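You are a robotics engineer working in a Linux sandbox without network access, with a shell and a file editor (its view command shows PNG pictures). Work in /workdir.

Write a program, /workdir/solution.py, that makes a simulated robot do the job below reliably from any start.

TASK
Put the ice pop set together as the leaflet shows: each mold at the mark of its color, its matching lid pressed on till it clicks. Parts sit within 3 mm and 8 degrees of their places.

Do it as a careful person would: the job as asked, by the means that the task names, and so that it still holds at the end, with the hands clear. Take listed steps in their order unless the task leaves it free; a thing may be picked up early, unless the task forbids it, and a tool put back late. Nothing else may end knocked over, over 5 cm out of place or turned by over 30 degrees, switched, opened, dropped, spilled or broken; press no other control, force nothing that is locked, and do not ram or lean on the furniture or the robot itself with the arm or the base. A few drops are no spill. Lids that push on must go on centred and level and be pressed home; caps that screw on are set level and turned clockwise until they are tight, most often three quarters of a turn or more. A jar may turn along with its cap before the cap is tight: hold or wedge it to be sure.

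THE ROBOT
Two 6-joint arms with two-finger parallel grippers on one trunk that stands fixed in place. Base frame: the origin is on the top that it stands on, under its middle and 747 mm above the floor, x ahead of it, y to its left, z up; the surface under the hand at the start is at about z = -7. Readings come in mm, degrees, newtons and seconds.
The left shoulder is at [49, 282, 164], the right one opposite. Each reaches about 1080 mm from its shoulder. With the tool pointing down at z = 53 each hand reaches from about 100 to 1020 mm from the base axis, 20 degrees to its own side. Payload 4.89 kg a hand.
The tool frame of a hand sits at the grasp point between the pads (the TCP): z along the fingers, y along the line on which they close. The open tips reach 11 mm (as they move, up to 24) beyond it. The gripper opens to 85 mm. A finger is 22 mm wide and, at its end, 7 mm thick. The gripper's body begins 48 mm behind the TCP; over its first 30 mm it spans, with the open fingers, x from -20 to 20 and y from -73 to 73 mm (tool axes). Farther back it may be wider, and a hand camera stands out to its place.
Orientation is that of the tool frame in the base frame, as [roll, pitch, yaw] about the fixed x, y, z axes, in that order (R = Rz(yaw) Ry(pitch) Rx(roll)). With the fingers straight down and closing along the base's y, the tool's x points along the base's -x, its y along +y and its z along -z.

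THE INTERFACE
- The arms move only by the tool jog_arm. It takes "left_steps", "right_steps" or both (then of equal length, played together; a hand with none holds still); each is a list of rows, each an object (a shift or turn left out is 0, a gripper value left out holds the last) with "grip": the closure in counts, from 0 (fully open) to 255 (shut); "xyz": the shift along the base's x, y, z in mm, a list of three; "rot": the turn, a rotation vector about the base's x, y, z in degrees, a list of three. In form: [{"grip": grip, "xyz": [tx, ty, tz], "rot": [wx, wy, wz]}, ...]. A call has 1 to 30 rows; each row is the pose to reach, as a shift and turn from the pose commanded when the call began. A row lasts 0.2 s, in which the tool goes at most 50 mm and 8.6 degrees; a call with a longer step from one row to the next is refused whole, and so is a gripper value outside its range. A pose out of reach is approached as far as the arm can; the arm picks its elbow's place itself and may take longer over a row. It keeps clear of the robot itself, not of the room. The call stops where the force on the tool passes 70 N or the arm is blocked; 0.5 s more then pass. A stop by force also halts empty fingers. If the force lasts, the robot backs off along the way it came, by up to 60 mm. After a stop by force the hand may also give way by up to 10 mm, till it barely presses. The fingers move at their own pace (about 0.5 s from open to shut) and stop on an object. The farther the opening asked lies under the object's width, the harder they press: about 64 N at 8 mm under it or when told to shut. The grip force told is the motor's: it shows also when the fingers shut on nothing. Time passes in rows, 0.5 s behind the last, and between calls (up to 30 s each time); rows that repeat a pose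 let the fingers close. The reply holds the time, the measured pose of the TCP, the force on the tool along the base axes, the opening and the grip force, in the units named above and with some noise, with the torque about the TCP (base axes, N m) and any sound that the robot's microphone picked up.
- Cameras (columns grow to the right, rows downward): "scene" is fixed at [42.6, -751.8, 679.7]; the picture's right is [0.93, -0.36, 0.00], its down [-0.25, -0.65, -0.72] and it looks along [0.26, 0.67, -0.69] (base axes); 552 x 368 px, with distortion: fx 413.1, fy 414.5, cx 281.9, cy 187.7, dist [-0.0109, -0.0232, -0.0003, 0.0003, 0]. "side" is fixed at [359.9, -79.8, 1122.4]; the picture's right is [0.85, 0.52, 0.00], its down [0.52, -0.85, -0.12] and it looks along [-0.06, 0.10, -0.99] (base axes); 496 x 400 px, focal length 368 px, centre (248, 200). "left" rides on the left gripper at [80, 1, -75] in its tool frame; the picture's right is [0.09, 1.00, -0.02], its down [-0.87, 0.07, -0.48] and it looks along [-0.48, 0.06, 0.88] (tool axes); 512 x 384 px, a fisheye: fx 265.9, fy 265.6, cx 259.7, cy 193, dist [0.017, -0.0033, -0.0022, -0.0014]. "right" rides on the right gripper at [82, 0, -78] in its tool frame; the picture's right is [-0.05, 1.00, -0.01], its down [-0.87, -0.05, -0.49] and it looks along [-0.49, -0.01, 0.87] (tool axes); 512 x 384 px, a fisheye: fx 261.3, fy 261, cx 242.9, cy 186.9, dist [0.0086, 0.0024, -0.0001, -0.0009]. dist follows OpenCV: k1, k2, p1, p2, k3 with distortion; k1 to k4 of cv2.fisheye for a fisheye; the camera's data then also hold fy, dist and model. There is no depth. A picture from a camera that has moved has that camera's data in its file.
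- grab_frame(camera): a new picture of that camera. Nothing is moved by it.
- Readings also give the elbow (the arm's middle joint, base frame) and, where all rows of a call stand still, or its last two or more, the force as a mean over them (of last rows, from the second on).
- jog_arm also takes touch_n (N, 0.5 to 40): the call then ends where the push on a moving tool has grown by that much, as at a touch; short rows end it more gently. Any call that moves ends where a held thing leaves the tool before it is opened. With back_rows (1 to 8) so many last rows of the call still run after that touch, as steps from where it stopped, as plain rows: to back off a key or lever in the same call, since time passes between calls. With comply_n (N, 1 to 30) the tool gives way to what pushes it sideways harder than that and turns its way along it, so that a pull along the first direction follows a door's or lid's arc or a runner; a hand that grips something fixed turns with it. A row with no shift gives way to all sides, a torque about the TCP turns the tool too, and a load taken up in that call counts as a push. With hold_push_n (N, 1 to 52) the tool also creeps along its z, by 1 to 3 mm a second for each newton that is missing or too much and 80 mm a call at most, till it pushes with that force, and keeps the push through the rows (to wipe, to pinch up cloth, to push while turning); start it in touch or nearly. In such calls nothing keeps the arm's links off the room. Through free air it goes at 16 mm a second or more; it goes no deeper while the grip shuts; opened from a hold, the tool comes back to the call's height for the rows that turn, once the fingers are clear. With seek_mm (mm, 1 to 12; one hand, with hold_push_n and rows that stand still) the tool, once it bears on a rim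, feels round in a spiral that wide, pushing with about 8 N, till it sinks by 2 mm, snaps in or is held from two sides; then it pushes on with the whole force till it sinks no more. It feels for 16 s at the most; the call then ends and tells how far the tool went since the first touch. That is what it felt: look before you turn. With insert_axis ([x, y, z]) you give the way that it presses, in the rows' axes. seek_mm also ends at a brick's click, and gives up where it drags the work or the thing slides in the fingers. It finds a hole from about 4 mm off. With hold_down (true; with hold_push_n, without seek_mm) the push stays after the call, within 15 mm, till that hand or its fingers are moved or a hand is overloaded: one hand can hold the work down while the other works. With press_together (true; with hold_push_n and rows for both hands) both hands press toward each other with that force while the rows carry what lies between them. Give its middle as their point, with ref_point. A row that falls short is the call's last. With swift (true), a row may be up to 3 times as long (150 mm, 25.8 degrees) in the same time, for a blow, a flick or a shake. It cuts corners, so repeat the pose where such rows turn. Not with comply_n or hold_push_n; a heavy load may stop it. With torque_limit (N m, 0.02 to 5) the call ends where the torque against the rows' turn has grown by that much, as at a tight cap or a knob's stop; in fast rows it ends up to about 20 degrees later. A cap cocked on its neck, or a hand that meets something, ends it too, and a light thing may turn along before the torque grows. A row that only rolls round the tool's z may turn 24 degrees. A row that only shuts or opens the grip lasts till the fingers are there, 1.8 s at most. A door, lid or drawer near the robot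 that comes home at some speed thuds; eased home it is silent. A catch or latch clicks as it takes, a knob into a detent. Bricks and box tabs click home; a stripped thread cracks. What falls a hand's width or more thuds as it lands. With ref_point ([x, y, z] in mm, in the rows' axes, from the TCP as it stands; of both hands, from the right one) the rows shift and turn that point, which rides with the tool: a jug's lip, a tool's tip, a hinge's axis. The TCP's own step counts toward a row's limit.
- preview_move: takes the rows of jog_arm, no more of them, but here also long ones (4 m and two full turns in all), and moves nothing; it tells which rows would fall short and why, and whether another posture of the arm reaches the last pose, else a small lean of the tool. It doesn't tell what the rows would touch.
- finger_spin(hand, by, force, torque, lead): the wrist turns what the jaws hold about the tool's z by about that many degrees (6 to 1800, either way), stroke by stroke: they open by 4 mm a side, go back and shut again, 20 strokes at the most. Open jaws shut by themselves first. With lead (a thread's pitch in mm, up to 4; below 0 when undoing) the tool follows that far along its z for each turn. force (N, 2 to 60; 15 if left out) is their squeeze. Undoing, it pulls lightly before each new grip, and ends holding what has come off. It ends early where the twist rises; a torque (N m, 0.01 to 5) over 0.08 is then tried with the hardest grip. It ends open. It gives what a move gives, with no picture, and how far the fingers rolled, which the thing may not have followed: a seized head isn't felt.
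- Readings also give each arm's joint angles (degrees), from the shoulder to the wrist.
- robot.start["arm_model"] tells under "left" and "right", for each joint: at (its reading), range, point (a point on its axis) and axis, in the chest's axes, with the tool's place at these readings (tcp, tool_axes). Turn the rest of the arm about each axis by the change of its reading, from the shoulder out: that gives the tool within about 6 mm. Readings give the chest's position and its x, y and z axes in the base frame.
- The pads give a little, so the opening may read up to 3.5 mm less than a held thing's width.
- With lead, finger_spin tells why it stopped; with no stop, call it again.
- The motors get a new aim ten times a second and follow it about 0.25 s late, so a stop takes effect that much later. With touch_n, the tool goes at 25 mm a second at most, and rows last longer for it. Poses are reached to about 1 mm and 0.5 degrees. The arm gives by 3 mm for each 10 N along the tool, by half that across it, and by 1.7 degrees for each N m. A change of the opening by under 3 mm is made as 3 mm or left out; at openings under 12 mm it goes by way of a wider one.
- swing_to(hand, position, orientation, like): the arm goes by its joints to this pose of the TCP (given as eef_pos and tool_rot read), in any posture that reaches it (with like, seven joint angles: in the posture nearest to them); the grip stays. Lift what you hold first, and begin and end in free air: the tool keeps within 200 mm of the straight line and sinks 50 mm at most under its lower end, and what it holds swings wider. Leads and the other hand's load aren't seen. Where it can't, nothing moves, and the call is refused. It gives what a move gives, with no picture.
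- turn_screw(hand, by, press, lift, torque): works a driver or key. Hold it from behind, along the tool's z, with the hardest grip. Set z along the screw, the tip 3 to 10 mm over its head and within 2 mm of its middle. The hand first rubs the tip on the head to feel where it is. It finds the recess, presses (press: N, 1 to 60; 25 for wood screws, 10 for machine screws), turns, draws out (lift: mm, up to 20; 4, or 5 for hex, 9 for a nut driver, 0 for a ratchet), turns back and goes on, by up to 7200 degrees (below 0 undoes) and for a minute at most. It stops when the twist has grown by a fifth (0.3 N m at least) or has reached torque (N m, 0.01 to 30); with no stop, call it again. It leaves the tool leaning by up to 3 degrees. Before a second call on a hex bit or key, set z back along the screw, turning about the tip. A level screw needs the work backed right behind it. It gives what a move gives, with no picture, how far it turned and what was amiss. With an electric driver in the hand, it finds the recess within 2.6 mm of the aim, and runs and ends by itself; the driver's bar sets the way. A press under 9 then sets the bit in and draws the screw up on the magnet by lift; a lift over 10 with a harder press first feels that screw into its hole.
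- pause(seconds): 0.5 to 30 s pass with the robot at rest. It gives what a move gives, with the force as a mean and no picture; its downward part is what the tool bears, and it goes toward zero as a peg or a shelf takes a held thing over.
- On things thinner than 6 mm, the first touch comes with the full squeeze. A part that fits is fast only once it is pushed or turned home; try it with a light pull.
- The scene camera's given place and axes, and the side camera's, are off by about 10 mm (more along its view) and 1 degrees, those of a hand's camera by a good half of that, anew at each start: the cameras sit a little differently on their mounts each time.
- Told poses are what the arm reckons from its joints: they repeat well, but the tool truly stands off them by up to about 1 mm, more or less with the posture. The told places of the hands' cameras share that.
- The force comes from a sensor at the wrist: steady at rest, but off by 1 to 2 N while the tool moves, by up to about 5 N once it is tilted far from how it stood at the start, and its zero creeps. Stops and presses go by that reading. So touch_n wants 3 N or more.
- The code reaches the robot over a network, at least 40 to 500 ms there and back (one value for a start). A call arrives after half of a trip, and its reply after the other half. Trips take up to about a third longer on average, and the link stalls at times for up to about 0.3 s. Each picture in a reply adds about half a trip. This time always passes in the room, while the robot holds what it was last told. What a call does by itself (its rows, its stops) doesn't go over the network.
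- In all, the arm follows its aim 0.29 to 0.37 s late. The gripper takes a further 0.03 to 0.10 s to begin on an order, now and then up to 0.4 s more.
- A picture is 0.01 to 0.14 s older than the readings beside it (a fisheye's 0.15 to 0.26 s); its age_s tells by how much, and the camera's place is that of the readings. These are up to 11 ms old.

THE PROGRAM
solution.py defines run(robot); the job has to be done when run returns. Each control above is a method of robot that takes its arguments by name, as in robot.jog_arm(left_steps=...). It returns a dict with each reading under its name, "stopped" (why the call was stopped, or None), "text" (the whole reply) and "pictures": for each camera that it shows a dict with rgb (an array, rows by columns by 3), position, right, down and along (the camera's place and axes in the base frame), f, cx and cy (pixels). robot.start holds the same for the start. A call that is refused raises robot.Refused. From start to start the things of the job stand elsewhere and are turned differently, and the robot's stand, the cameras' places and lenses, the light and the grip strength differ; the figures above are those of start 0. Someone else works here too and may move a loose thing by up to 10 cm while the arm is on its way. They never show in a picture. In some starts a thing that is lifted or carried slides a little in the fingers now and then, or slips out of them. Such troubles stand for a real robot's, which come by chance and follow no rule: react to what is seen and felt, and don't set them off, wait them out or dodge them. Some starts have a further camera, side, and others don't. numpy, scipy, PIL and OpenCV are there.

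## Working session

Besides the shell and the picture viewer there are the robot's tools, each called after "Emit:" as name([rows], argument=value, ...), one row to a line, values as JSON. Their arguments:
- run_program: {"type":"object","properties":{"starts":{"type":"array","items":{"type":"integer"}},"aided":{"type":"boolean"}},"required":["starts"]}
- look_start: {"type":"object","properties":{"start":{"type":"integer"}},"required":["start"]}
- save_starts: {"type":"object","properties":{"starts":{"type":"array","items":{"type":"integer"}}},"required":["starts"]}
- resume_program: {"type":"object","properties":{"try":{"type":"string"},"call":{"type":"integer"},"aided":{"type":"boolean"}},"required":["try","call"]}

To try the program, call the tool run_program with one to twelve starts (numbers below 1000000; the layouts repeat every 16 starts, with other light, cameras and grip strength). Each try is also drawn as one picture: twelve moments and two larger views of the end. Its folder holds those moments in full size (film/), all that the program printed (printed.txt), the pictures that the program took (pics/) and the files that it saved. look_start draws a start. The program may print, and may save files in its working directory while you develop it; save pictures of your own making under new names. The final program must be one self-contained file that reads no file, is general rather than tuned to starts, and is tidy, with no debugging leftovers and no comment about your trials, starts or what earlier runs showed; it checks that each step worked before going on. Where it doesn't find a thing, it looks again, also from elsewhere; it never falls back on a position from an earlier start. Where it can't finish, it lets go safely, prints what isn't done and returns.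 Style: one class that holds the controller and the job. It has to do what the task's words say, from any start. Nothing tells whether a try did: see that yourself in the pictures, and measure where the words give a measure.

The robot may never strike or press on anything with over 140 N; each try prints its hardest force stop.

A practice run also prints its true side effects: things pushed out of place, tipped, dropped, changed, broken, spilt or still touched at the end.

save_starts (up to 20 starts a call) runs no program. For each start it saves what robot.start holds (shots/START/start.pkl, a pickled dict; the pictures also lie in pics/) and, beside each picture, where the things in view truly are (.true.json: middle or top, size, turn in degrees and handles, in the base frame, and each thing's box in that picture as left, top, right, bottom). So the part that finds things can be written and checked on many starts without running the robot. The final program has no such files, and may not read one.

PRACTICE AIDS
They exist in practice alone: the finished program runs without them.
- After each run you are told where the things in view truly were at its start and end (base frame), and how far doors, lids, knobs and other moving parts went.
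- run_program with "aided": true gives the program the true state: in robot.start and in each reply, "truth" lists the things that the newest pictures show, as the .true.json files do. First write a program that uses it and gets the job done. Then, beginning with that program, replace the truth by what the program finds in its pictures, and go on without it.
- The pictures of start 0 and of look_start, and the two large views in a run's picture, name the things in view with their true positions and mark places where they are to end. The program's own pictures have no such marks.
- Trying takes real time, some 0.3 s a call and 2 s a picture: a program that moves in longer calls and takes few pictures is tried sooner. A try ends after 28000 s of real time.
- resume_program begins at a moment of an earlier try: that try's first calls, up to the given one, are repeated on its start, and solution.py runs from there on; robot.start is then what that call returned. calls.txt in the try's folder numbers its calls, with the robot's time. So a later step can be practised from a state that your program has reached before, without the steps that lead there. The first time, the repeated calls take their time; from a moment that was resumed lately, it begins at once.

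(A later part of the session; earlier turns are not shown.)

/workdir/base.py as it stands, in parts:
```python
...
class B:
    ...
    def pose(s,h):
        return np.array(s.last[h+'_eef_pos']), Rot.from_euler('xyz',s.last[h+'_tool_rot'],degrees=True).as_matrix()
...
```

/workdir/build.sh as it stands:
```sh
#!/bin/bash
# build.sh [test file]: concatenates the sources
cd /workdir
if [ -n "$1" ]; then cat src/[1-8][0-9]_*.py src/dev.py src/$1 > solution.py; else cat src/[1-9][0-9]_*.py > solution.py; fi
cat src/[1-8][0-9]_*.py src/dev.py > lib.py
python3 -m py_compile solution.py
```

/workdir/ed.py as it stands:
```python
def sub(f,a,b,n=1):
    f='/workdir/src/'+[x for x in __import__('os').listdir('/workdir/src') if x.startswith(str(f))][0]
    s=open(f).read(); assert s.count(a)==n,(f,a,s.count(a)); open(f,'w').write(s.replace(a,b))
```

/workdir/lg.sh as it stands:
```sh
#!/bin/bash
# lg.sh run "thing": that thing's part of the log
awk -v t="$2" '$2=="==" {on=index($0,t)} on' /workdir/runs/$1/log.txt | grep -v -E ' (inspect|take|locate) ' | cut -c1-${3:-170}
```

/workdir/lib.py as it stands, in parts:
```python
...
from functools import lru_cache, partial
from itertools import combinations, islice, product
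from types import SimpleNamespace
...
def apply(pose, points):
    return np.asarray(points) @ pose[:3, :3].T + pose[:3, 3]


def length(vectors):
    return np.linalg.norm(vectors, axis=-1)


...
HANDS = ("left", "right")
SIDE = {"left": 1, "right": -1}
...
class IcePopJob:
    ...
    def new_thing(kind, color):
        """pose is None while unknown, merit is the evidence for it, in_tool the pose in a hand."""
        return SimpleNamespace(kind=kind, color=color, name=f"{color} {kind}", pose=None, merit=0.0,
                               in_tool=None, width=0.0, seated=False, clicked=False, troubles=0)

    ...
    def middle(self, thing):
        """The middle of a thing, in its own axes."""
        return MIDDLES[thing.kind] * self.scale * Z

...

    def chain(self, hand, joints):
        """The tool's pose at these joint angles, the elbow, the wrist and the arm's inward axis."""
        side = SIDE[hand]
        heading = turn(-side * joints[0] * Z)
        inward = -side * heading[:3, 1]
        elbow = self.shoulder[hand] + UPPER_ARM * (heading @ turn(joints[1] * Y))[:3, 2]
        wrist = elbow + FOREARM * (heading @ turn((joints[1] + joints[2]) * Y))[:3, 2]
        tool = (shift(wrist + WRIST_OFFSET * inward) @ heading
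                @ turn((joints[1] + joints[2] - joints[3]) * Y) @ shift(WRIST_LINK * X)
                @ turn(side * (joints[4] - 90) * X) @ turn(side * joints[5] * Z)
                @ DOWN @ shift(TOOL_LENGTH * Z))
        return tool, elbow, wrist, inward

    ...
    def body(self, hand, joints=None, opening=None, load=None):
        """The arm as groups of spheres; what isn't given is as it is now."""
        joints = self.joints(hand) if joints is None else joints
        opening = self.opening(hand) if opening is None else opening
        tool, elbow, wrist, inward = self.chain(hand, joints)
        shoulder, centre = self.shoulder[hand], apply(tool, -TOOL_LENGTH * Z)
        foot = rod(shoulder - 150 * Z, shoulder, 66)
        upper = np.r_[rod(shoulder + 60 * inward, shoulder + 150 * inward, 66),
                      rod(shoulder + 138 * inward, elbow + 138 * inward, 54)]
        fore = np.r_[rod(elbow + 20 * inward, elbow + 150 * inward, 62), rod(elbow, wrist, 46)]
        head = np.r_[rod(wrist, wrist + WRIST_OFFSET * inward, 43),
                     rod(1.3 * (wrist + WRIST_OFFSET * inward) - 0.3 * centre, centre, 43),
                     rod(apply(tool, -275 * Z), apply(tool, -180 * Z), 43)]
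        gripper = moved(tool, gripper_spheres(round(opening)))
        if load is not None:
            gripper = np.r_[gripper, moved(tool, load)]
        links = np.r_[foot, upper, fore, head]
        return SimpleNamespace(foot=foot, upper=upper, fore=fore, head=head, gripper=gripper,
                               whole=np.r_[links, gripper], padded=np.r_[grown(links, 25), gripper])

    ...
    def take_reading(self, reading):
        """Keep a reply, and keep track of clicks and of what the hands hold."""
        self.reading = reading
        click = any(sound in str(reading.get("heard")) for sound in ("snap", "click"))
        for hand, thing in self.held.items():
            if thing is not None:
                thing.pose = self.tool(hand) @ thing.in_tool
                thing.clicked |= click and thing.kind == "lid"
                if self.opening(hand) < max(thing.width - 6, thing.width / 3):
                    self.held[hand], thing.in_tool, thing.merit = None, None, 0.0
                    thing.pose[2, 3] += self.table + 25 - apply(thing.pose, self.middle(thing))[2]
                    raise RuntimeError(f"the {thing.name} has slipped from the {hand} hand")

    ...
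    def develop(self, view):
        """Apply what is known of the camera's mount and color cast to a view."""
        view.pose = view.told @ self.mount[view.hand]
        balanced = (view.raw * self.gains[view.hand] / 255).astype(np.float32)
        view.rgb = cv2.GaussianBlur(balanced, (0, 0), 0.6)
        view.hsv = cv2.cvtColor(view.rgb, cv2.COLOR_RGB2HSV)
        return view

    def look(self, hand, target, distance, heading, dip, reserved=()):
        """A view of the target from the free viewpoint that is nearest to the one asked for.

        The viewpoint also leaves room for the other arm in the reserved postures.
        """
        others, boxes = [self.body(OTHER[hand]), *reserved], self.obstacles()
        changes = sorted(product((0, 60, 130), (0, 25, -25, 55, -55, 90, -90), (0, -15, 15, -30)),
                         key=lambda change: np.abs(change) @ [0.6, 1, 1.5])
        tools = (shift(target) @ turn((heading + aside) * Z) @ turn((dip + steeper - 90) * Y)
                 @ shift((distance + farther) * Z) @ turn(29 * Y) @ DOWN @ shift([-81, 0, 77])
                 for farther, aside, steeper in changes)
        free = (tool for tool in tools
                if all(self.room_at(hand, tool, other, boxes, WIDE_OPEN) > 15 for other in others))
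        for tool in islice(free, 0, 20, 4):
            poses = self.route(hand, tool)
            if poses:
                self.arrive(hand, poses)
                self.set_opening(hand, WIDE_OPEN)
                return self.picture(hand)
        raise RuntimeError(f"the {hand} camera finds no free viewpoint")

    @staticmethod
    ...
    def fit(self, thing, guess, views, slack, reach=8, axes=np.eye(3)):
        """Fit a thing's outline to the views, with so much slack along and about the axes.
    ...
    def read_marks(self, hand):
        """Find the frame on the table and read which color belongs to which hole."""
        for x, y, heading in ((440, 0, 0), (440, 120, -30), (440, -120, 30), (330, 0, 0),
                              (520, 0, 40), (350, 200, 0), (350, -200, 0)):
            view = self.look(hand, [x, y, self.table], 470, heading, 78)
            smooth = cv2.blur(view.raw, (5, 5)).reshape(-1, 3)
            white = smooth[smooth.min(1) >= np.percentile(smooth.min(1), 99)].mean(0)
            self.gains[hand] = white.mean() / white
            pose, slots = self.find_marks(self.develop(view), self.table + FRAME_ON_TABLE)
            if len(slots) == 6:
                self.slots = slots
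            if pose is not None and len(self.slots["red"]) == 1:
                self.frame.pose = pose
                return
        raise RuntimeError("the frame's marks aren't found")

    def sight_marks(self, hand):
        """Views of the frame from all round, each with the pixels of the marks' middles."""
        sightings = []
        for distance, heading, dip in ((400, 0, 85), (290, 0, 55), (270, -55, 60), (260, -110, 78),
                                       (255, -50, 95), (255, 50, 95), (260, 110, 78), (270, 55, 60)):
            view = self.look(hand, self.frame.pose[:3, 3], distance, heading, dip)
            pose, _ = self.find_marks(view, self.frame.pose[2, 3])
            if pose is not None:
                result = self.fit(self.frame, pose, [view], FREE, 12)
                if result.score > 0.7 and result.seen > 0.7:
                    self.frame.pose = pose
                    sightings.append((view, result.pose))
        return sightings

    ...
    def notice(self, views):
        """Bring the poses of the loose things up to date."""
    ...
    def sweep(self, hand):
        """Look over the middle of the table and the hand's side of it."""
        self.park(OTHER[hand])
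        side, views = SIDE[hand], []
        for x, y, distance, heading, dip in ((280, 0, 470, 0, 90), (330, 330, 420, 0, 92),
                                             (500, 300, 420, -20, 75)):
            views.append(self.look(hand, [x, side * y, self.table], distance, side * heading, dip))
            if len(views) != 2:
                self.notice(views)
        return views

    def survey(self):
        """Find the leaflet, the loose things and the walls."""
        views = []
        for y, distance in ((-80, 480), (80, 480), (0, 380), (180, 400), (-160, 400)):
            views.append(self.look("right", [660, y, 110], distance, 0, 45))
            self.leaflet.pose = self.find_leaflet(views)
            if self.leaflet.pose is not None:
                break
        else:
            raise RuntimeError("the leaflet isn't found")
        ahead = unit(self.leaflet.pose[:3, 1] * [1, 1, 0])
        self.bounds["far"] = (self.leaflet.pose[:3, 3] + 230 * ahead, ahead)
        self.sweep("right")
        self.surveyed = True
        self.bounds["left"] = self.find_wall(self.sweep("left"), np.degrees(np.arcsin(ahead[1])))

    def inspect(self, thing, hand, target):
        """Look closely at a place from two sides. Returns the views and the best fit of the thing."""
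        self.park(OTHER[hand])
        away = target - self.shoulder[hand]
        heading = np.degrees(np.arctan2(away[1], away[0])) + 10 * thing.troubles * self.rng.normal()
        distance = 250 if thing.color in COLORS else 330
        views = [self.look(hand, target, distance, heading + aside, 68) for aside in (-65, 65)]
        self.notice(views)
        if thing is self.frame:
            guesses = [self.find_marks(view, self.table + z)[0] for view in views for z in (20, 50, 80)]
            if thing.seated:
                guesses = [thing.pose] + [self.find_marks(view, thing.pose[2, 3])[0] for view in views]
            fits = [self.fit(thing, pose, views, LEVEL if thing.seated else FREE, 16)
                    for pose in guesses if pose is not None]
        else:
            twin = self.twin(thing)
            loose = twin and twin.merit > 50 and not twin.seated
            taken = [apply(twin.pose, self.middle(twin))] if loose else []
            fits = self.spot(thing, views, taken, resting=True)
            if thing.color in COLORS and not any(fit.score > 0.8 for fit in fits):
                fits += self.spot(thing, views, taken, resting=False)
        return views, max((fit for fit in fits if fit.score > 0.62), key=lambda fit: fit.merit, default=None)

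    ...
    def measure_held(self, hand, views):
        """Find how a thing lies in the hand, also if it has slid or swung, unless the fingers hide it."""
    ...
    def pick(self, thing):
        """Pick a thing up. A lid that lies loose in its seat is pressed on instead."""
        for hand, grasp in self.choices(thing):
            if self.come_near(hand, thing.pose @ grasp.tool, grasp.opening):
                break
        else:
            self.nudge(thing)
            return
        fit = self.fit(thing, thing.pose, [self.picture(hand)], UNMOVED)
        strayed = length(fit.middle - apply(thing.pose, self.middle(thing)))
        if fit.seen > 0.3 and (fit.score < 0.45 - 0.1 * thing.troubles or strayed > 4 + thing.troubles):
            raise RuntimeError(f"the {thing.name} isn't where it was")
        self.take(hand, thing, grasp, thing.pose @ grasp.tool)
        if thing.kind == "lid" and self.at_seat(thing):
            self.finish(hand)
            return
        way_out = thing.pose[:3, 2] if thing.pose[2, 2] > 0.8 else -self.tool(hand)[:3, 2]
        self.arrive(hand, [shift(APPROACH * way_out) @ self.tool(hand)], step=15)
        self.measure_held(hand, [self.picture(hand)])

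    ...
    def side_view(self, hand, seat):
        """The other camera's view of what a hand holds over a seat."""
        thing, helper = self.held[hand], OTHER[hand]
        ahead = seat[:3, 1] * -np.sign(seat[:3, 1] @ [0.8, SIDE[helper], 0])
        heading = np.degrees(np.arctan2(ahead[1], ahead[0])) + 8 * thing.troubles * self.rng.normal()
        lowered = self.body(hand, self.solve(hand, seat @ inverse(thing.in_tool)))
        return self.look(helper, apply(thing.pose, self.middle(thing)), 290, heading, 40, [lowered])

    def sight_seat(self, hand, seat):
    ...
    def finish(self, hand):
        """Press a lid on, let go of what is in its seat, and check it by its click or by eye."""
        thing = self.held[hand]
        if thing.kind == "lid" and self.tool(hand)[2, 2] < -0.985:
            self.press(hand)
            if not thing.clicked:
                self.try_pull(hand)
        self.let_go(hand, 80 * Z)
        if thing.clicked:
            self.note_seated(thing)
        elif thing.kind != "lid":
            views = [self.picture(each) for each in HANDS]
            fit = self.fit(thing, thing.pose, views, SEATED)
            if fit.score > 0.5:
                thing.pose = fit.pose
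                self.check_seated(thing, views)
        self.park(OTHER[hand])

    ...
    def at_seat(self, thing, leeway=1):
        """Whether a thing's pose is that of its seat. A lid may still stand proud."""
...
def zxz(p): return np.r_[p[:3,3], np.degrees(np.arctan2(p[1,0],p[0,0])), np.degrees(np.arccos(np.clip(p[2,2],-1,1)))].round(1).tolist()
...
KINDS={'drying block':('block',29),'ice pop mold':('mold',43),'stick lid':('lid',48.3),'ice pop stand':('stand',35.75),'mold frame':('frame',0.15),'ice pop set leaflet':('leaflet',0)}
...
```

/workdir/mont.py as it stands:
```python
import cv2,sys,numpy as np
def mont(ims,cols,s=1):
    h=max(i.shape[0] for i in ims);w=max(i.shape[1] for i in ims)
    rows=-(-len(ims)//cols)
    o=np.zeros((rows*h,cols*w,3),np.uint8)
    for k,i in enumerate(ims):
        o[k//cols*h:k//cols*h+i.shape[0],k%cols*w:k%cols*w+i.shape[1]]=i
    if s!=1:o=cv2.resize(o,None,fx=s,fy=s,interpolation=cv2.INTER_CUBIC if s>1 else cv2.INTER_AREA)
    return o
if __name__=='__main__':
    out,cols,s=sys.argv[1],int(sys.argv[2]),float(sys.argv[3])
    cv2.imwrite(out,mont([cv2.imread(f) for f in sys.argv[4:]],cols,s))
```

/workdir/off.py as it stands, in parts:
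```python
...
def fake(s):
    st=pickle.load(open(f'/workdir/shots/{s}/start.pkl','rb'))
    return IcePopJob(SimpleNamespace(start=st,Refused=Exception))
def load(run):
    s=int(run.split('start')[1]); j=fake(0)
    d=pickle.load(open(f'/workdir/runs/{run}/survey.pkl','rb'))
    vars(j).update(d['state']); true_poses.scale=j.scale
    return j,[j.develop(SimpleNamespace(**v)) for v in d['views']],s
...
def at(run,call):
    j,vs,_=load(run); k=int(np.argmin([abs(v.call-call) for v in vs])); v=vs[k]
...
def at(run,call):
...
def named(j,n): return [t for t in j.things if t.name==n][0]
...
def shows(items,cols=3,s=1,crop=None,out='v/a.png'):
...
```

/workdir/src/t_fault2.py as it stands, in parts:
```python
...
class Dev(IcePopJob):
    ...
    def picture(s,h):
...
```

View /workdir/v/a.png

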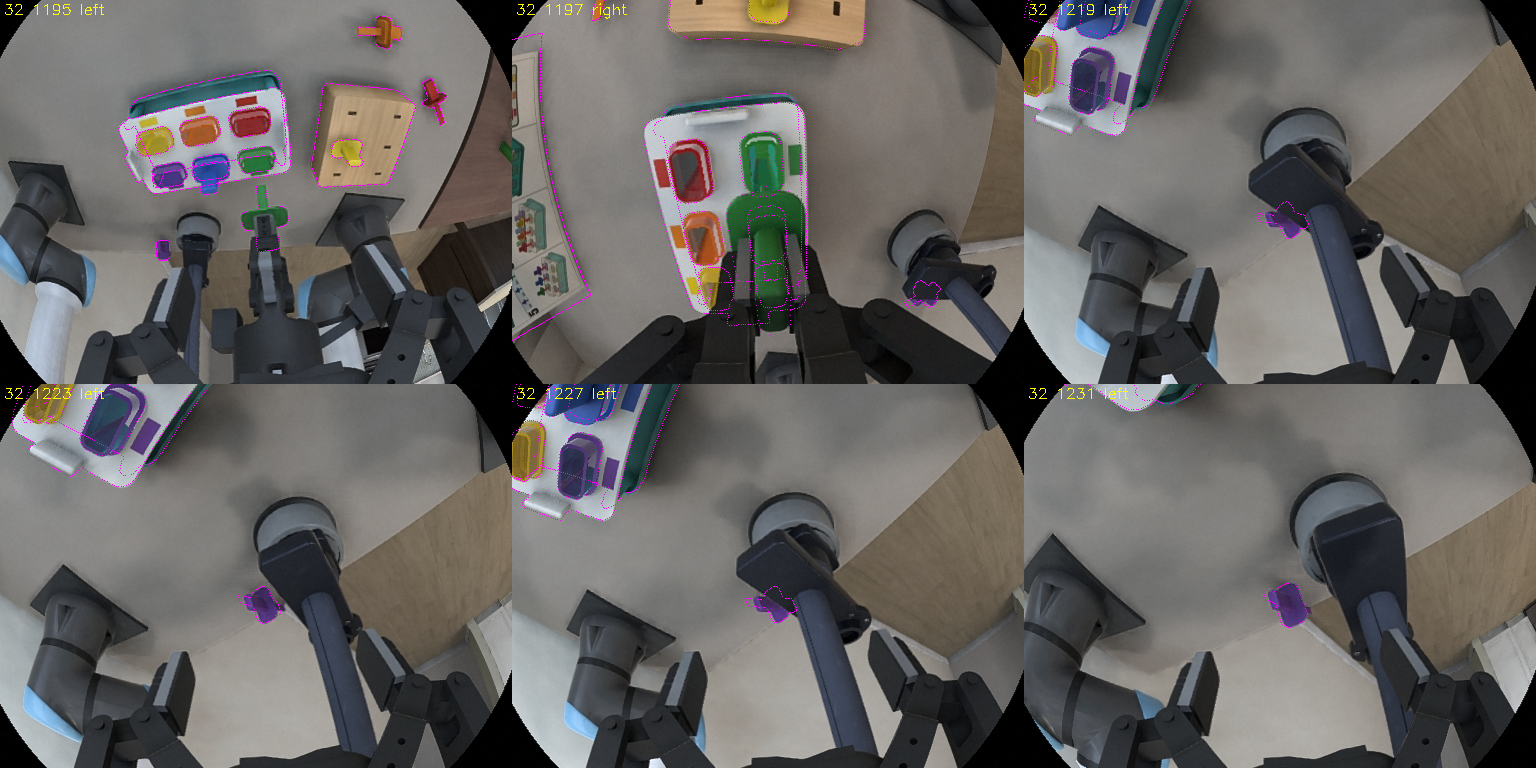

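```bash
cd /workdir && python3 - <<'E'
from ed import sub
sub(30,'''        """A view of the target from the free viewpoint that is nearest to the one asked for.

        The viewpoint also leaves room for the other arm in the reserved postures.
        """''','''        """A list with the view from the free viewpoint nearest to the one asked for, if there is one.

        The viewpoint also leaves room for the other arm in the reserved postures.
        """''')
sub(30,'''                return self.picture(hand)
        raise RuntimeError(f"the {hand} camera finds no free viewpoint")
''','''                return [self.picture(hand)]
        return []
''')
sub(40,'''        for x, y, heading in ((440, 0, 0), (440, 120, -30), (440, -120, 30), (330, 0, 0),
                              (520, 0, 40), (350, 200, 0), (350, -200, 0)):
            view = self.look(hand, [x, y, self.table], 470, heading, 78)
''','''        aims = ((440, 0, 0), (440, 120, -30), (440, -120, 30), (330, 0, 0), (520, 0, 40),
                (350, 200, 0), (350, -200, 0))
        for view in chain.from_iterable(self.look(hand, [x, y, self.table], 470, heading, 78)
                                        for x, y, heading in aims):
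''')
sub(40,'''        sightings = []
        for distance, heading, dip in ((400, 0, 85), (290, 0, 55), (270, -55, 60), (260, -110, 78),
                                       (255, -50, 95), (255, 50, 95), (260, 110, 78), (270, 55, 60)):
            view = self.look(hand, self.frame.pose[:3, 3], distance, heading, dip)
''','''        viewpoints = ((400, 0, 85), (290, 0, 55), (270, -55, 60), (260, -110, 78),
                      (255, -50, 95), (255, 50, 95), (260, 110, 78), (270, 55, 60))
        sightings = []
        for view in chain.from_iterable(self.look(hand, self.frame.pose[:3, 3], *viewpoint)
                                        for viewpoint in viewpoints):
''')
sub(40,'''        side, views = SIDE[hand], []
        for x, y, distance, heading, dip in ((280, 0, 470, 0, 90), (330, 330, 420, 0, 92),
                                             (500, 300, 420, -20, 75)):
            views.append(self.look(hand, [x, side * y, self.table], distance, side * heading, dip))
            if len(views) != 2:
                self.notice(views)
        return views
''','''        side = SIDE[hand]
        views = self.look(hand, [280, 0, self.table], 470, 0, 90)
        self.notice(views)
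        views += self.look(hand, [330, 330 * side, self.table], 420, 0, 92)
        views += self.look(hand, [500, 300 * side, self.table], 420, -20 * side, 75)
        if not views:
            raise RuntimeError(f"the {hand} camera gets no view of the table")
        self.notice(views)
        return views
''')
sub(40,'''views.append(self.look("right", [660, y, 110], distance, 0, 45))''','''views += self.look("right", [660, y, 110], distance, 0, 45)''')
sub(40,'''        views = [self.look(hand, target, distance, heading + aside, 68) for aside in (-65, 65)]
''','''        views = self.look(hand, target, distance, heading - 65, 68)
        views += self.look(hand, target, distance, heading + 65, 68)
''')
sub(60,'''        return self.look(helper, apply(thing.pose, self.middle(thing)), 290, heading, 40, [lowered])
''','''        views = self.look(helper, apply(thing.pose, self.middle(thing)), 290, heading, 40, [lowered])
        if not views:
            raise RuntimeError(f"the {helper} camera gets no view of the {thing.name}")
        return views[0]
''')
sub(10,'from itertools import combinations','from itertools import chain, combinations')
import re
for f in ('20_arm',):
    s=open(f'src/{f}.py').read(); s=s.replace('def chain(','def linkage(').replace('self.chain(','self.linkage('); open(f'src/{f}.py','w').write(s)
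# fallen parts
sub(10,'''                               in_tool=None, width=0.0, seated=False, clicked=False, troubles=0)''','''                               in_tool=None, width=0.0, fallen=False, seated=False, clicked=False,
                               troubles=0)''')
sub(20,'''                    self.held[hand], thing.in_tool, thing.merit = None, None, 0.0
''','''                    self.held[hand], thing.in_tool, thing.merit, thing.fallen = None, None, 0.0, True
''')
sub(70,'''        elif thing.kind != "lid":''','''        elif thing.kind != "lid" and not thing.fallen:''')
sub(60,'''        if thing.kind == "lid" and self.at_seat(thing):
            self.finish(hand)
            return
''','''        if thing.kind == "lid" and self.at_seat(thing) and not thing.fallen:
            self.finish(hand)
            return
        thing.fallen = False
''')
sub(60,'''"""Pick a thing up. A lid that lies loose in its seat is pressed on instead."""''','''"""Pick a thing up. A lid that was set loosely into its seat is pressed on instead."""''')
E
grep -n "chain" src/[1-9]*.py; ./build.sh t_fault2.py; grep -A12 -E "no hand can get at the orange mold" runs/019_start32/log.txt | cut -c1-140 | head -40; ./lg.sh 019_start32 "yellow mold" 130 | awk '{k=$1" "$3; if ($2=="fit" && k==p) next; p=k; print}' | head -90
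```

```text
src/10_head.py:10:from itertools import chain, combinations, islice, product
src/40_know.py:7:        for view in chain.from_iterable(self.look(hand, [x, y, self.table], 470, heading, 78)
src/40_know.py:25:        for view in chain.from_iterable(self.look(hand, self.frame.pose[:3, 3], *viewpoint)
732 !! error in nudge no hand can get at the orange mold
732 !! error in pick no hand can get at the orange mold
732 locate orange mold
732 inspect orange mold left 
740   fit check_seated white frame score 0.99 seen 1.00 moved 0.2 0.0 err 0.8 0.1
740 == red mold
740 locate red mold
740 inspect red mold left 
749 pick red mold
754   fit pick red mold score 1.00 seen 1.00 moved 0.3 0.2 err 0.5 0.4
754 take left red mold  
759   width 43.2 want 42.8 cost 8.9 42.7 [-0.3, 0.2, 1.3]
762   fit measure_held red mold score 1.00 seen 0.80 moved 0.7 0.9 err 1.0 0.7
762 hand_over left  
451 == yellow mold
461 pick yellow mold
465   fit pick yellow mold score 1.00 seen 1.00 moved 0.2 0.4 err 0.6 0.5
467   width 45.4 want 45.5 cost 9.0 42.7 [1.0, -2.3, 0.6]
470   fit measure_held yellow mold score 0.97 seen 0.83 moved 1.2 0.7 err 1.1 0.6
470 hand_over left  
471 !! None stopped in row 28 (left hand): the held thing left the tool; the commanded pose is now the measured one [-0.4, -0.1, 2
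471 !! arrive left at [-4.2, 1.6, 139.9, 140.4, 50.1, 16.7] other [-19.7, -21.2, 90.1, 69.2, 90.0, -19.7] goal [  5.76  23.94 137.
471 !! error in hand_over the yellow mold has slipped from the left hand
487 pick yellow mold
492   fit pick yellow mold score 0.80 seen 1.00 moved 0.7 0.1 err 8.2 167.5
497   width 45.4 want 45.5 cost 5.7 42.4 [0.3, 0.9, 0.3]
500   fit measure_held yellow mold score 0.71 seen 0.74 moved 1.2 1.1 err 7.7 168.6
500 lay_down right
502   touch lay_down {'step': 5, 'touch_n': 4} [ 0.2  0.2 11.7]
513 pick yellow mold
517   fit pick yellow mold score 0.86 seen 1.00 moved 0.6 0.1 err 8.8 167.9
522   width 45.1 want 45.5 cost 5.7 41.5 [-0.5, -0.4, 0.7]
525   fit measure_held yellow mold score 0.72 seen 0.71 moved 0.8 0.6 err 7.9 167.1
525 lay_down left
527   touch lay_down {'step': 5, 'touch_n': 4} [ 0.3 -0.1 11.8]
537 pick yellow mold
541   fit pick yellow mold score 0.85 seen 1.00 moved 0.8 0.1 err 8.5 167.9
546   width 45.1 want 45.5 cost 5.7 42.6 [-0.7, 0.2, 2.6]
549   fit measure_held yellow mold score 0.74 seen 0.72 moved 0.9 0.7 err 8.2 168.5
549 lay_down left
551   touch lay_down {'step': 5, 'touch_n': 4} [ 0.1  0.  12.8]
561 pick yellow mold
565   fit pick yellow mold score 0.84 seen 1.00 moved 0.9 0.1 err 8.7 167.9
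570   width 45.1 want 45.5 cost 5.7 39.3 [0.7, -0.7, 1.1]
573   fit measure_held yellow mold score 0.73 seen 0.74 moved 0.7 1.0 err 8.2 168.6
573 lay_down left
575   touch lay_down {'step': 5, 'touch_n': 4} [-0.1 -0.2 12.1]
585 pick yellow mold
589   fit pick yellow mold score 0.87 seen 1.00 moved 1.0 0.4 err 9.7 167.6
594   width 45.1 want 45.5 cost 5.7 42.9 [-0.1, -0.2, 1.6]
597   fit measure_held yellow mold score 0.74 seen 0.71 moved 1.0 0.9 err 8.2 168.2
597 lay_down left
599   touch lay_down {'step': 5, 'touch_n': 4} [ 0.9  0.3 12.2]
609 pick yellow mold
613   fit pick yellow mold score 0.83 seen 1.00 moved 0.4 0.3 err 8.5 167.8
618   width 45.1 want 45.5 cost 5.7 41.8 [-0.7, 0.4, 1.1]
621   fit measure_held yellow mold score 0.71 seen 0.73 moved 1.0 0.7 err 8.2 168.5
621 lay_down left
621 !! inject carry yellow mold
625 !! error in lay_down the yellow mold has slipped from the left hand
633 pick yellow mold
637   fit pick yellow mold score 0.79 seen 1.00 moved 0.6 0.1 err 1.0 0.8
641   width 45.1 want 45.5 cost 5.7 42.8 [-0.5, 0.3, 1.2]
644   fit measure_held yellow mold score 0.65 seen 0.72 moved 1.0 0.7 err 1.0 0.7
644 lay_down left
646   touch lay_down {'step': 5, 'touch_n': 4} [ 0.2  0.1 12.3]
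853 == yellow mold
862 pick yellow mold
866   fit pick yellow mold score 0.79 seen 1.00 moved 0.6 0.3 err 1.4 0.3
871   width 45.4 want 45.5 cost 5.8 43.2 [-0.6, 1.3, 1.7]
874   fit measure_held yellow mold score 0.68 seen 0.85 moved 6.5 6.2 err 6.3 5.9
874 hand_over left  
881   fit measure_held yellow mold score 0.58 seen 0.86 moved 5.4 4.4 err 7.6 11.3
881   fit hand_over yellow mold score 0.26 seen 0.81 moved 0.3 0.0 err 7.8 11.3
889 !! error in hand_over the right hand hasn't got hold of the yellow mold
889 hand_over left  
897   fit measure_held yellow mold score 0.56 seen 0.84 moved 2.5 3.9 err 6.0 12.2
897   fit hand_over yellow mold score 0.31 seen 0.84 moved 0.3 0.0 err 6.2 12.2
903   width 29.1 want 28.5 cost 0.0 42.4 [-1.4, -0.1, 2.9]
909   fit measure_held yellow mold score 0.71 seen 0.89 moved 3.3 0.7 err 4.9 12.5
909 set_in right 
917   fit sight_seat white frame score 0.96 seen 0.61 moved 1.1 0.4 err 1.0 0.4
917   fit measure_held yellow mold score 0.59 seen 0.80 moved 2.8 4.8 err 7.6 13.4
925   touch set_in {'step': 2, 'touch_n': 5} [ 0.3 -0.2  9.3]
925 finish right
931   fit finish yellow mold score 1.00 seen 0.83 moved 1.8 0.5 err 1.7 0.7
931   fit check_seated white frame score 0.97 seen 0.70 moved 0.1 0.1 err 0.5 0.4
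```

```bash
cd /workdir && sed -i 's/j\.chain/j.linkage/' off.py; cat > a.py <<'E'
from off import *
r='019_start32'
for c in (487,500,513,637,866,874,881):
    j,w=at(r,c); t=named(j,'yellow mold')
    m=apply(t.pose,j.middle(t))
    q=min((x for x in w[-1].truth if x['name']=='ice pop mold'),key=lambda x:length(x['centre']-m))
    print(c,m.round(),t.pose[2,:3].round(2),q['centre'],q['yaw'],q['tilt'],j.table)
shows([(r,c) for c in (483,492,500,866,874,881)],s=2,crop=(120,90,380,330))
E
python3 a.py
```

```text
487 [410.  53.   8.] [0.   0.99 0.11] [405.0, 52.0, 8.0] -73.0 84 -6.625755549193055
500 [416.  55.  73.] [-0.    0.99  0.11] [411.0, 54.0, 74.0] -73.0 84 -6.625755549193055
513 [447. 330.  17.] [0.   0.99 0.12] [440.0, 331.0, 8.0] -90.0 84 -6.625755549193055
637 [432. 275.   8.] [0.   0.99 0.11] [428.0, 276.0, 8.0] 81.0 84 -6.625755549193055
866 [443. 330.   8.] [-0.    0.99  0.11] [438.0, 330.0, 8.0] 90.0 84 -6.625755549193055
874 [435. 330.  73.] [-0.    0.99  0.11] [431.0, 330.0, 73.0] 90.0 84 -6.625755549193055
881 [440.  -0. 124.] [0.   0.7  0.71] [440.0, 6.0, 117.0] 1.0 29 -6.625755549193055
```

View /workdir/v/a.png

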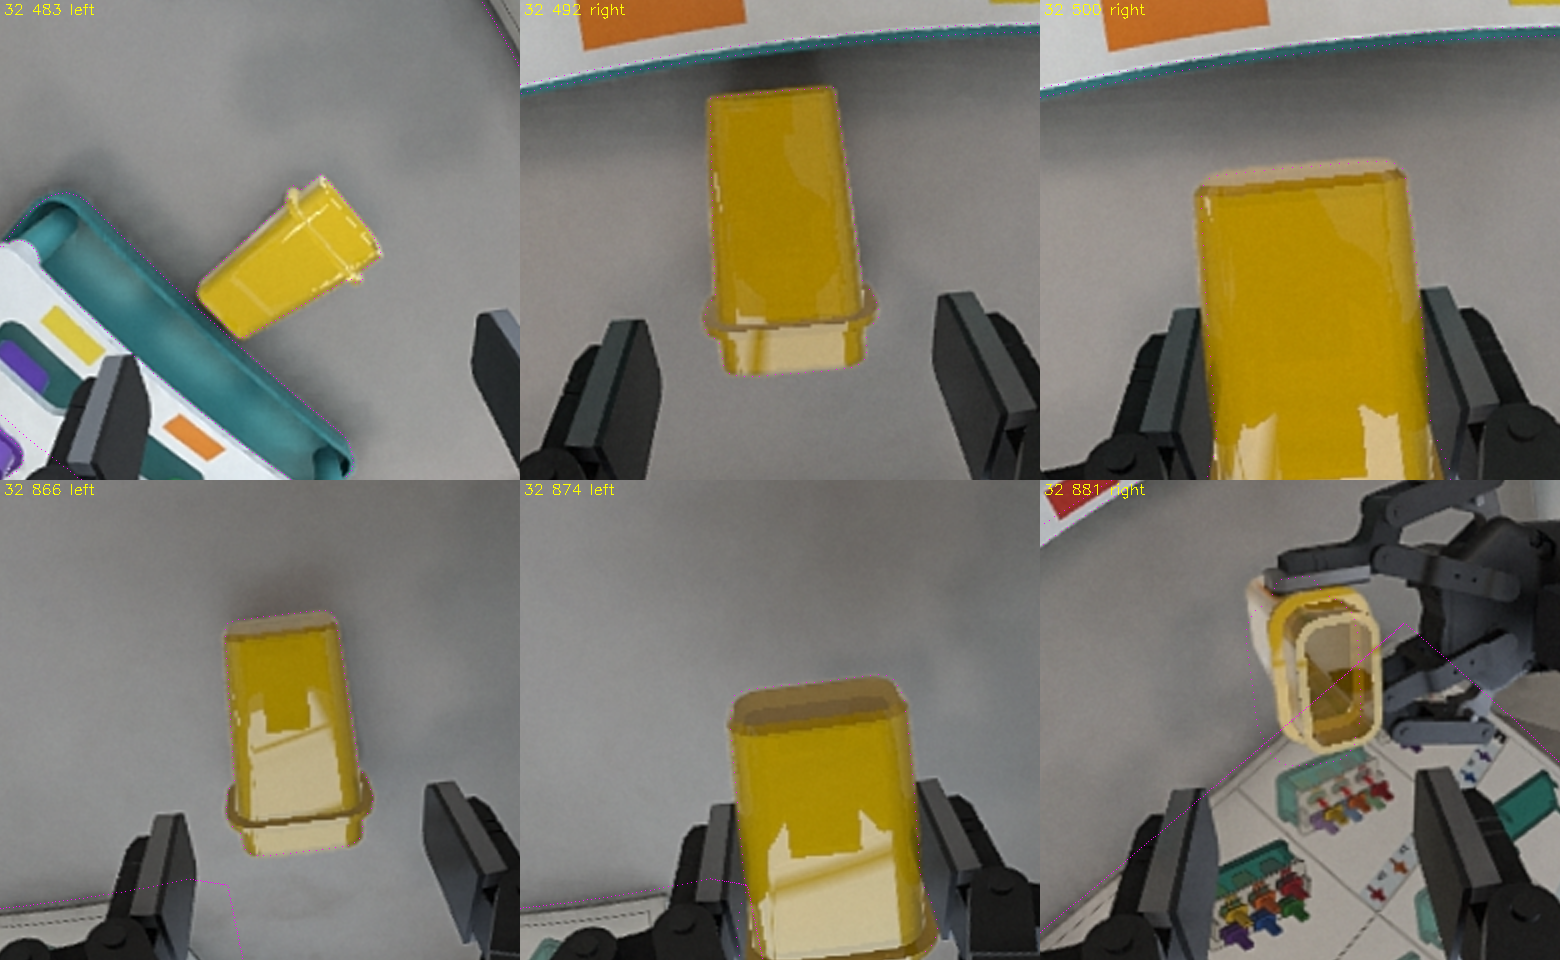

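```bash
cd /workdir && awk '$1==500 || $1==881' runs/019_start32/log.txt | cut -c1-110; mkdir -p /tmp/held && cat > mk_held.py <<'E'
from off import *
import os
for run in sorted(glob.glob('runs/01[3-9]_*')+glob.glob('runs/02*')):
    run=run[5:]
    if os.path.exists(f'/tmp/held/{run}.pkl') or not os.path.exists(f'runs/{run}/survey.pkl'): continue
    d=pickle.load(open(f'runs/{run}/survey.pkl','rb')); vs=d['views']; out=[]; stage=None; last=None
    for l in open(f'runs/{run}/log.txt'):
        p=l.split()
        if len(p)>1 and p[1] in('pick','hand_over','set_in'): stage=p[1]
        if len(p)>1 and p[1]=='take' and stage=='hand_over': stage='after'
        if 'fit measure_held' in l and p[0]!=last and p[4]!='frame':
            last=p[0]; k=[i for i,v in enumerate(vs) if v['call']==int(p[0])][0]
            if vs[k]['truth']: out.append((int(p[0]),stage,p[3]+' '+p[4],vs[k-(stage!='pick'):k+1]))
    pickle.dump((d['state'],out),open(f'/tmp/held/{run}.pkl','wb'))
E
python3 mk_held.py; du -sh /tmp/held; cat > held_test.py <<'E'
from off import *
import sys
from multiprocessing import Pool
def terr2(j,t,pose,v):
    nm={'mold':'ice pop mold','lid':'stick lid'}[t.kind]; c=apply(pose,KINDS[nm][1]*j.scale*Z)
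    L=[x for x in v.truth if x['name']==nm]
    if not L: return np.nan,np.nan
    q=min(L,key=lambda x:length(x['centre']-c))
    return length(q['centre']-c),abs(zxz(pose)[4]-q['tilt'])
def cases(f):
    state,items=pickle.load(open(f,'rb')); j=fake(0); vars(j).update(state)
    for call,stage,name,views in items:
        views=[j.develop(SimpleNamespace(**v)) for v in views]; v=views[-1]
        for t,d in zip(j.things,v.things): vars(t).update(d)
        j.held={h:n and named(j,n) for h,n in v.held.items()}; j.reading=v.reading
        t=named(j,name); h=[h for h in HANDS if j.held[h] is t][0]
        yield j,call,stage,t,h,views
def one(f):
    rows=[]
    for j,call,stage,t,h,views in cases(f):
        before=terr2(j,t,t.pose,views[-1])
        try: j.measure_held(h,views); ok=1
        except RuntimeError: ok=0
        sc=j.fit(t,t.pose,views,(.1,)*6,2).score
        rows.append((f[10:-4],call,stage,t.name,ok,sc,*before,*terr2(j,t,t.pose,views[-1])))
    return rows
if __name__=='__main__':
    R=sum(Pool(2).map(one,sorted(glob.glob('/tmp/held/*.pkl')),1),[])
    pickle.dump(R,open('/tmp/held_%s.res'%sys.argv[1],'wb'))
    for kind in('mold','lid'):
        for st in('pick','hand_over','after','set_in'):
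            A=np.array([r[4:] for r in R if r[2]==st and kind in r[3] and r[6]<60])
            print(kind,st,len(A),'unseen',int((1-A[:,0]).sum()),'score %.3f p5 %.2f'%(A[:,1].mean(),np.percentile(A[:,1],5)),'bad before',int(((A[:,2]>4)|(A[:,3]>5)).sum()),'bad after',int(((A[:,4]>4)|(A[:,5]>5)).sum()),'mean',A[:,4:].mean(0))
    if len(sys.argv)>2:
        for r in R:
            if r[6]<60 and (r[8]>4 or r[9]>5): print(*r[:5],np.round(r[5:],1))
E
time python3 held_test.py base v
```

```text
500   fit measure_held yellow mold score 0.71 seen 0.74 moved 1.2 1.1 err 7.7 168.6
500   fit measure_held yellow mold score 0.66 seen 0.71 moved 4.8 4.1 err 8.1 171.6
500   fit measure_held yellow mold score 0.70 seen 0.71 moved 5.1 0.7 err 5.3 168.1
500   fit measure_held yellow mold score 0.73 seen 0.90 moved 5.5 4.6 err 12.2 172.1
500   fit measure_held yellow mold score 0.10 seen 0.80 moved 3.6 1.4 err 17.5 168.5
500   fit measure_held yellow mold score 0.16 seen 0.93 moved 4.2 1.8 err 28.2 165.7
500   fit measure_held yellow mold score 0.57 seen 0.82 moved 2.3 1.5 err 6.4 169.0
500   fit measure_held yellow mold score 0.70 seen 0.82 moved 2.2 1.3 err 8.1 168.2
500   fit measure_held yellow mold score 0.82 seen 0.90 moved 3.0 4.8 err 11.7 175.7
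500   fit measure_held yellow mold score 0.95 seen 0.57 moved 3.8 2.9 err 9.8 158.4
500 lay_down right
881   fit measure_held yellow mold score 0.58 seen 0.86 moved 5.4 4.4 err 7.6 11.3
881   fit measure_held yellow mold score 0.42 seen 0.92 moved 4.7 5.8 err 9.6 21.4
881   fit measure_held yellow mold score 0.43 seen 0.86 moved 7.8 1.0 err 3.4 16.6
881   fit measure_held yellow mold score 0.55 seen 0.86 moved 6.9 5.2 err 8.3 10.5
881   fit measure_held yellow mold score 0.24 seen 0.90 moved 5.6 7.0 err 18.8 22.7
881   fit measure_held yellow mold score 0.08 seen 0.97 moved 4.1 1.6 err 28.7 14.3
881   fit measure_held yellow mold score 0.34 seen 0.84 moved 3.6 4.2 err 6.6 16.2
881   fit measure_held yellow mold score 0.31 seen 0.90 moved 1.8 2.0 err 7.1 19.0
881   fit measure_held yellow mold score 0.45 seen 0.88 moved 0.9 4.4 err 7.4 23.2
881   fit measure_held yellow mold score 0.62 seen 0.86 moved 1.9 5.2 err 6.1 8.9
881   fit measure_held yellow mold score 0.30 seen 0.86 moved 3.3 7.8 err 10.1 32.8
881   fit measure_held yellow mold score 0.53 seen 0.88 moved 6.4 6.5 err 1.0 2.9
881   fit measure_held yellow mold score 0.07 seen 0.96 moved 3.7 0.7 err 13.7 55.1
881   fit measure_held yellow mold score 0.26 seen 0.85 moved 4.0 2.7 err 10.2 21.6
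881   fit hand_over yellow mold score 0.26 seen 0.81 moved 0.3 0.0 err 7.8 11.3
1.5G	/tmp/held
mold pick 270 unseen 0 score 0.961 p5 0.84 bad before 3 bad after 26 mean [1.37 1.51]
mold hand_over 207 unseen 2 score 0.884 p5 0.66 bad before 26 bad after 12 mean [1.43 1.69]
mold after 202 unseen 0 score 0.863 p5 0.66 bad before 9 bad after 9 mean [1.32 1.53]
mold set_in 174 unseen 0 score 0.919 p5 0.72 bad before 10 bad after 1 mean [1.23 0.77]
lid pick 231 unseen 1 score 0.916 p5 0.58 bad before 3 bad after 15 mean [1.96 0.68]
lid hand_over 133 unseen 0 score 0.926 p5 0.82 bad before 5 bad after 1 mean [1.   0.51]
lid after 126 unseen 0 score 0.931 p5 0.83 bad before 0 bad after 0 mean [0.94 0.28]
lid set_in 177 unseen 8 score 0.869 p5 0.37 bad before 25 bad after 17 mean [1.71 0.95]
013_start1 148 pick purple mold 1 [0.7 0.6 0.  5.8 7.3]
013_start13 373 hand_over yellow mold 1 [ 0.7  8.1 16.   8.2 15.5]
013_start13 385 after yellow mold 1 [ 0.5  7.7 13.3  7.7 14.1]
013_start6 343 pick yellow mold 1 [0.8 3.3 0.3 7.1 8.7]
013_start6 350 hand_over yellow mold 1 [ 0.6  6.5  9.2  7.4 10. ]
013_start6 362 after yellow mold 1 [0.7 6.  5.8 4.  6.7]
013_start6 687 set_in green lid 1 [ 0.4  3.2 10.9  1.6  5.8]
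013_start6 731 set_in green lid 1 [ 0.4 11.7  1.8 12.7  0.5]
013_start6 738 set_in green lid 1 [ 0.3 11.9  2.7 13.7  2.1]
013_start6 745 set_in green lid 0 [ 0.3 12.2  1.8 12.2  1.8]
013_start6 768 pick green lid 1 [0.5 2.  0.6 7.  0.5]
013_start6 813 pick green lid 1 [0.6 4.4 0.5 5.8 0.8]
013_start6 819 set_in green lid 0 [ 0.3  3.9 11.7  3.9 11.7]
013_start6 1086 set_in red lid 0 [0.3 7.4 3.6 7.4 3.6]
013_start6 1093 set_in red lid 0 [0.4 7.6 3.6 7.6 3.6]
013_start6 1100 set_in red lid 0 [0.3 7.6 3.6 7.6 3.6]
013_start6 1130 set_in red lid 1 [ 0.4 12.4  0.8 14.9  4.3]
013_start6 1137 set_in red lid 1 [ 0.5 11.7  0.8 13.3  0.8]
013_start6 1175 pick red lid 1 [ 0.7  2.   0.2  3.3 11.9]
013_start6 1181 set_in red lid 1 [0.4 8.  2.8 8.9 3.5]
013_start6 1188 set_in red lid 0 [0.3 8.2 2.8 8.2 2.8]
013_start6 1195 set_in red lid 0 [0.3 8.4 2.5 8.4 2.5]
013_start6 1202 set_in red lid 0 [0.3 8.1 2.3 8.1 2.3]
013_start6 1227 pick red lid 1 [ 0.6  2.5  0.8 12.5  0.4]
013_start6 1275 pick red lid 1 [0.7 2.  0.5 7.  3.1]
013_start6 1298 pick red lid 1 [0.7 2.2 0.9 7.  1.9]
013_start7 289 pick green mold 1 [ 0.9  1.3  0.   3.9 17.7]
013_start9 753 pick orange lid 1 [0.9 1.6 0.5 5.3 1.8]
014_start24 401 after orange mold 1 [0.6 1.  0.8 4.4 0.4]
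014_start26 338 hand_over yellow mold 1 [0.7 0.7 0.9 5.6 9.2]
014_start26 350 after yellow mold 1 [ 0.6  5.9  9.   5.4 10.2]
014_start26 358 set_in yellow mold 1 [0.8 5.2 9.8 3.5 9.3]
014_start26 662 pick yellow lid 1 [0.8 0.9 0.8 6.9 2. ]
014_start28 263 pick green mold 1 [0.9 1.5 0.2 3.8 5.3]
014_start30 268 pick green mold 1 [0.9 1.5 1.1 5.6 7.6]
014_start30 697 pick yellow mold 1 [0.9 1.8 0.3 4.3 4.5]
014_start30 741 pick yellow mold 1 [0.9 0.9 0.1 4.  2.8]
014_start30 763 pick yellow mold 1 [0.9 0.9 0.1 6.  7. ]
014_start6 321 pick yellow mold 1 [0.7 1.8 0.5 4.1 5.5]
014_start6 328 hand_over yellow mold 1 [0.7 3.  6.2 5.7 8.3]
015_start22 296 hand_over green mold 1 [0.7 1.8 1.  3.9 5.1]
015_start22 355 pick yellow mold 1 [0.9 1.7 0.8 4.3 6.9]
015_start22 374 after yellow mold 1 [0.7 3.2 0.8 4.2 1.3]
015_start22 779 pick red lid 1 [ 0.7  0.9  0.4  6.8 13.2]
015_start22 786 set_in red lid 1 [ 0.5  6.7 12.6  7.6 11.4]
015_start22 813 set_in red lid 1 [ 0.7  8.4 10.5  5.3  7.8]
015_start27 607 pick green lid 1 [ 0.9  0.6  0.1  6.7 11. ]
015_start27 614 hand_over green lid 1 [ 0.8  6.7 11.9  1.8  5.5]
015_start46 392 pick orange mold 1 [ 0.8  0.5  0.2  5.  19.7]
016_start35 475 after yellow mold 1 [ 0.8  0.5  0.4  4.2 10.7]
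016_start35 518 pick orange mold 1 [ 0.9  0.6  0.3  5.5 19.7]
016_start41 544 pick yellow mold 1 [0.9 0.8 0.1 2.  5.8]
016_start41 1073 pick orange lid 1 [0.9 0.3 0.3 5.5 2.3]
017_start32 319 pick purple mold 1 [0.9 2.1 0.2 6.5 6.9]
017_start32 326 hand_over purple mold 1 [0.8 5.5 7.  5.1 8. ]
017_start32 338 after purple mold 1 [0.8 5.8 8.  4.5 8.6]
017_start53 395 pick blue mold 1 [0.9 1.2 0.8 4.5 1. ]
017_start53 1135 pick green lid 1 [0.9 0.4 0.6 5.5 0.7]
019_start32 500 pick yellow mold 1 [0.9 1.3 0.5 4.2 9.6]
019_start32 525 pick yellow mold 1 [1.  0.4 0.7 4.9 9.3]
019_start32 549 pick yellow mold 1 [ 1.   0.8  0.1  5.9 10.2]
019_start32 573 pick yellow mold 1 [ 1.   0.7  0.1  5.7 10.2]
019_start32 597 pick yellow mold 1 [1.  1.2 0.4 5.3 9.9]
019_start32 621 pick yellow mold 1 [0.7 0.5 0.2 4.8 9.7]
019_start32 644 pick yellow mold 1 [ 0.9  1.4  0.5  5.4 10.4]
019_start32 874 pick yellow mold 1 [ 0.8  0.7  0.3  4.4 15.8]
019_start32 881 hand_over yellow mold 1 [ 0.6  5.1 15.7  7.9 11.3]
019_start32 897 hand_over yellow mold 1 [ 0.6  7.6 16.1  6.6 12.2]
019_start32 909 after yellow mold 1 [ 0.7  7.4 11.9  5.6 12.5]
019_start39 688 pick orange mold 1 [0.9 0.8 0.4 5.4 8.1]
019_start39 695 hand_over orange mold 1 [ 0.7  6.3  8.1  6.  10.1]
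019_start39 707 after orange mold 1 [ 0.7  6.8  9.9  6.1 11. ]
019_start44 393 pick green mold 1 [0.9 0.7 0.  6.7 6.8]
019_start44 690 pick orange mold 1 [0.6 1.2 2.  2.2 6.5]
019_start44 698 hand_over orange mold 1 [0.4 1.8 6.7 1.  6.5]
019_start44 709 hand_over orange mold 0 [0.4 1.3 6.  1.3 6. ]
019_start44 717 hand_over orange mold 0 [0.4 1.5 6.  1.5 6. ]
019_start44 1220 pick green lid 1 [0.8 0.7 0.  9.5 1.4]
019_start58 683 pick purple lid 1 [ 0.9  0.9  0.2  4.  11.6]
019_start58 995 pick yellow lid 1 [0.7 1.1 0.1 6.  1.4]
019_start58 1002 set_in yellow lid 1 [0.6 6.5 7.8 6.3 3.5]
real	1m28.889s
user	2m52.150s
sys	0m1.428s
```

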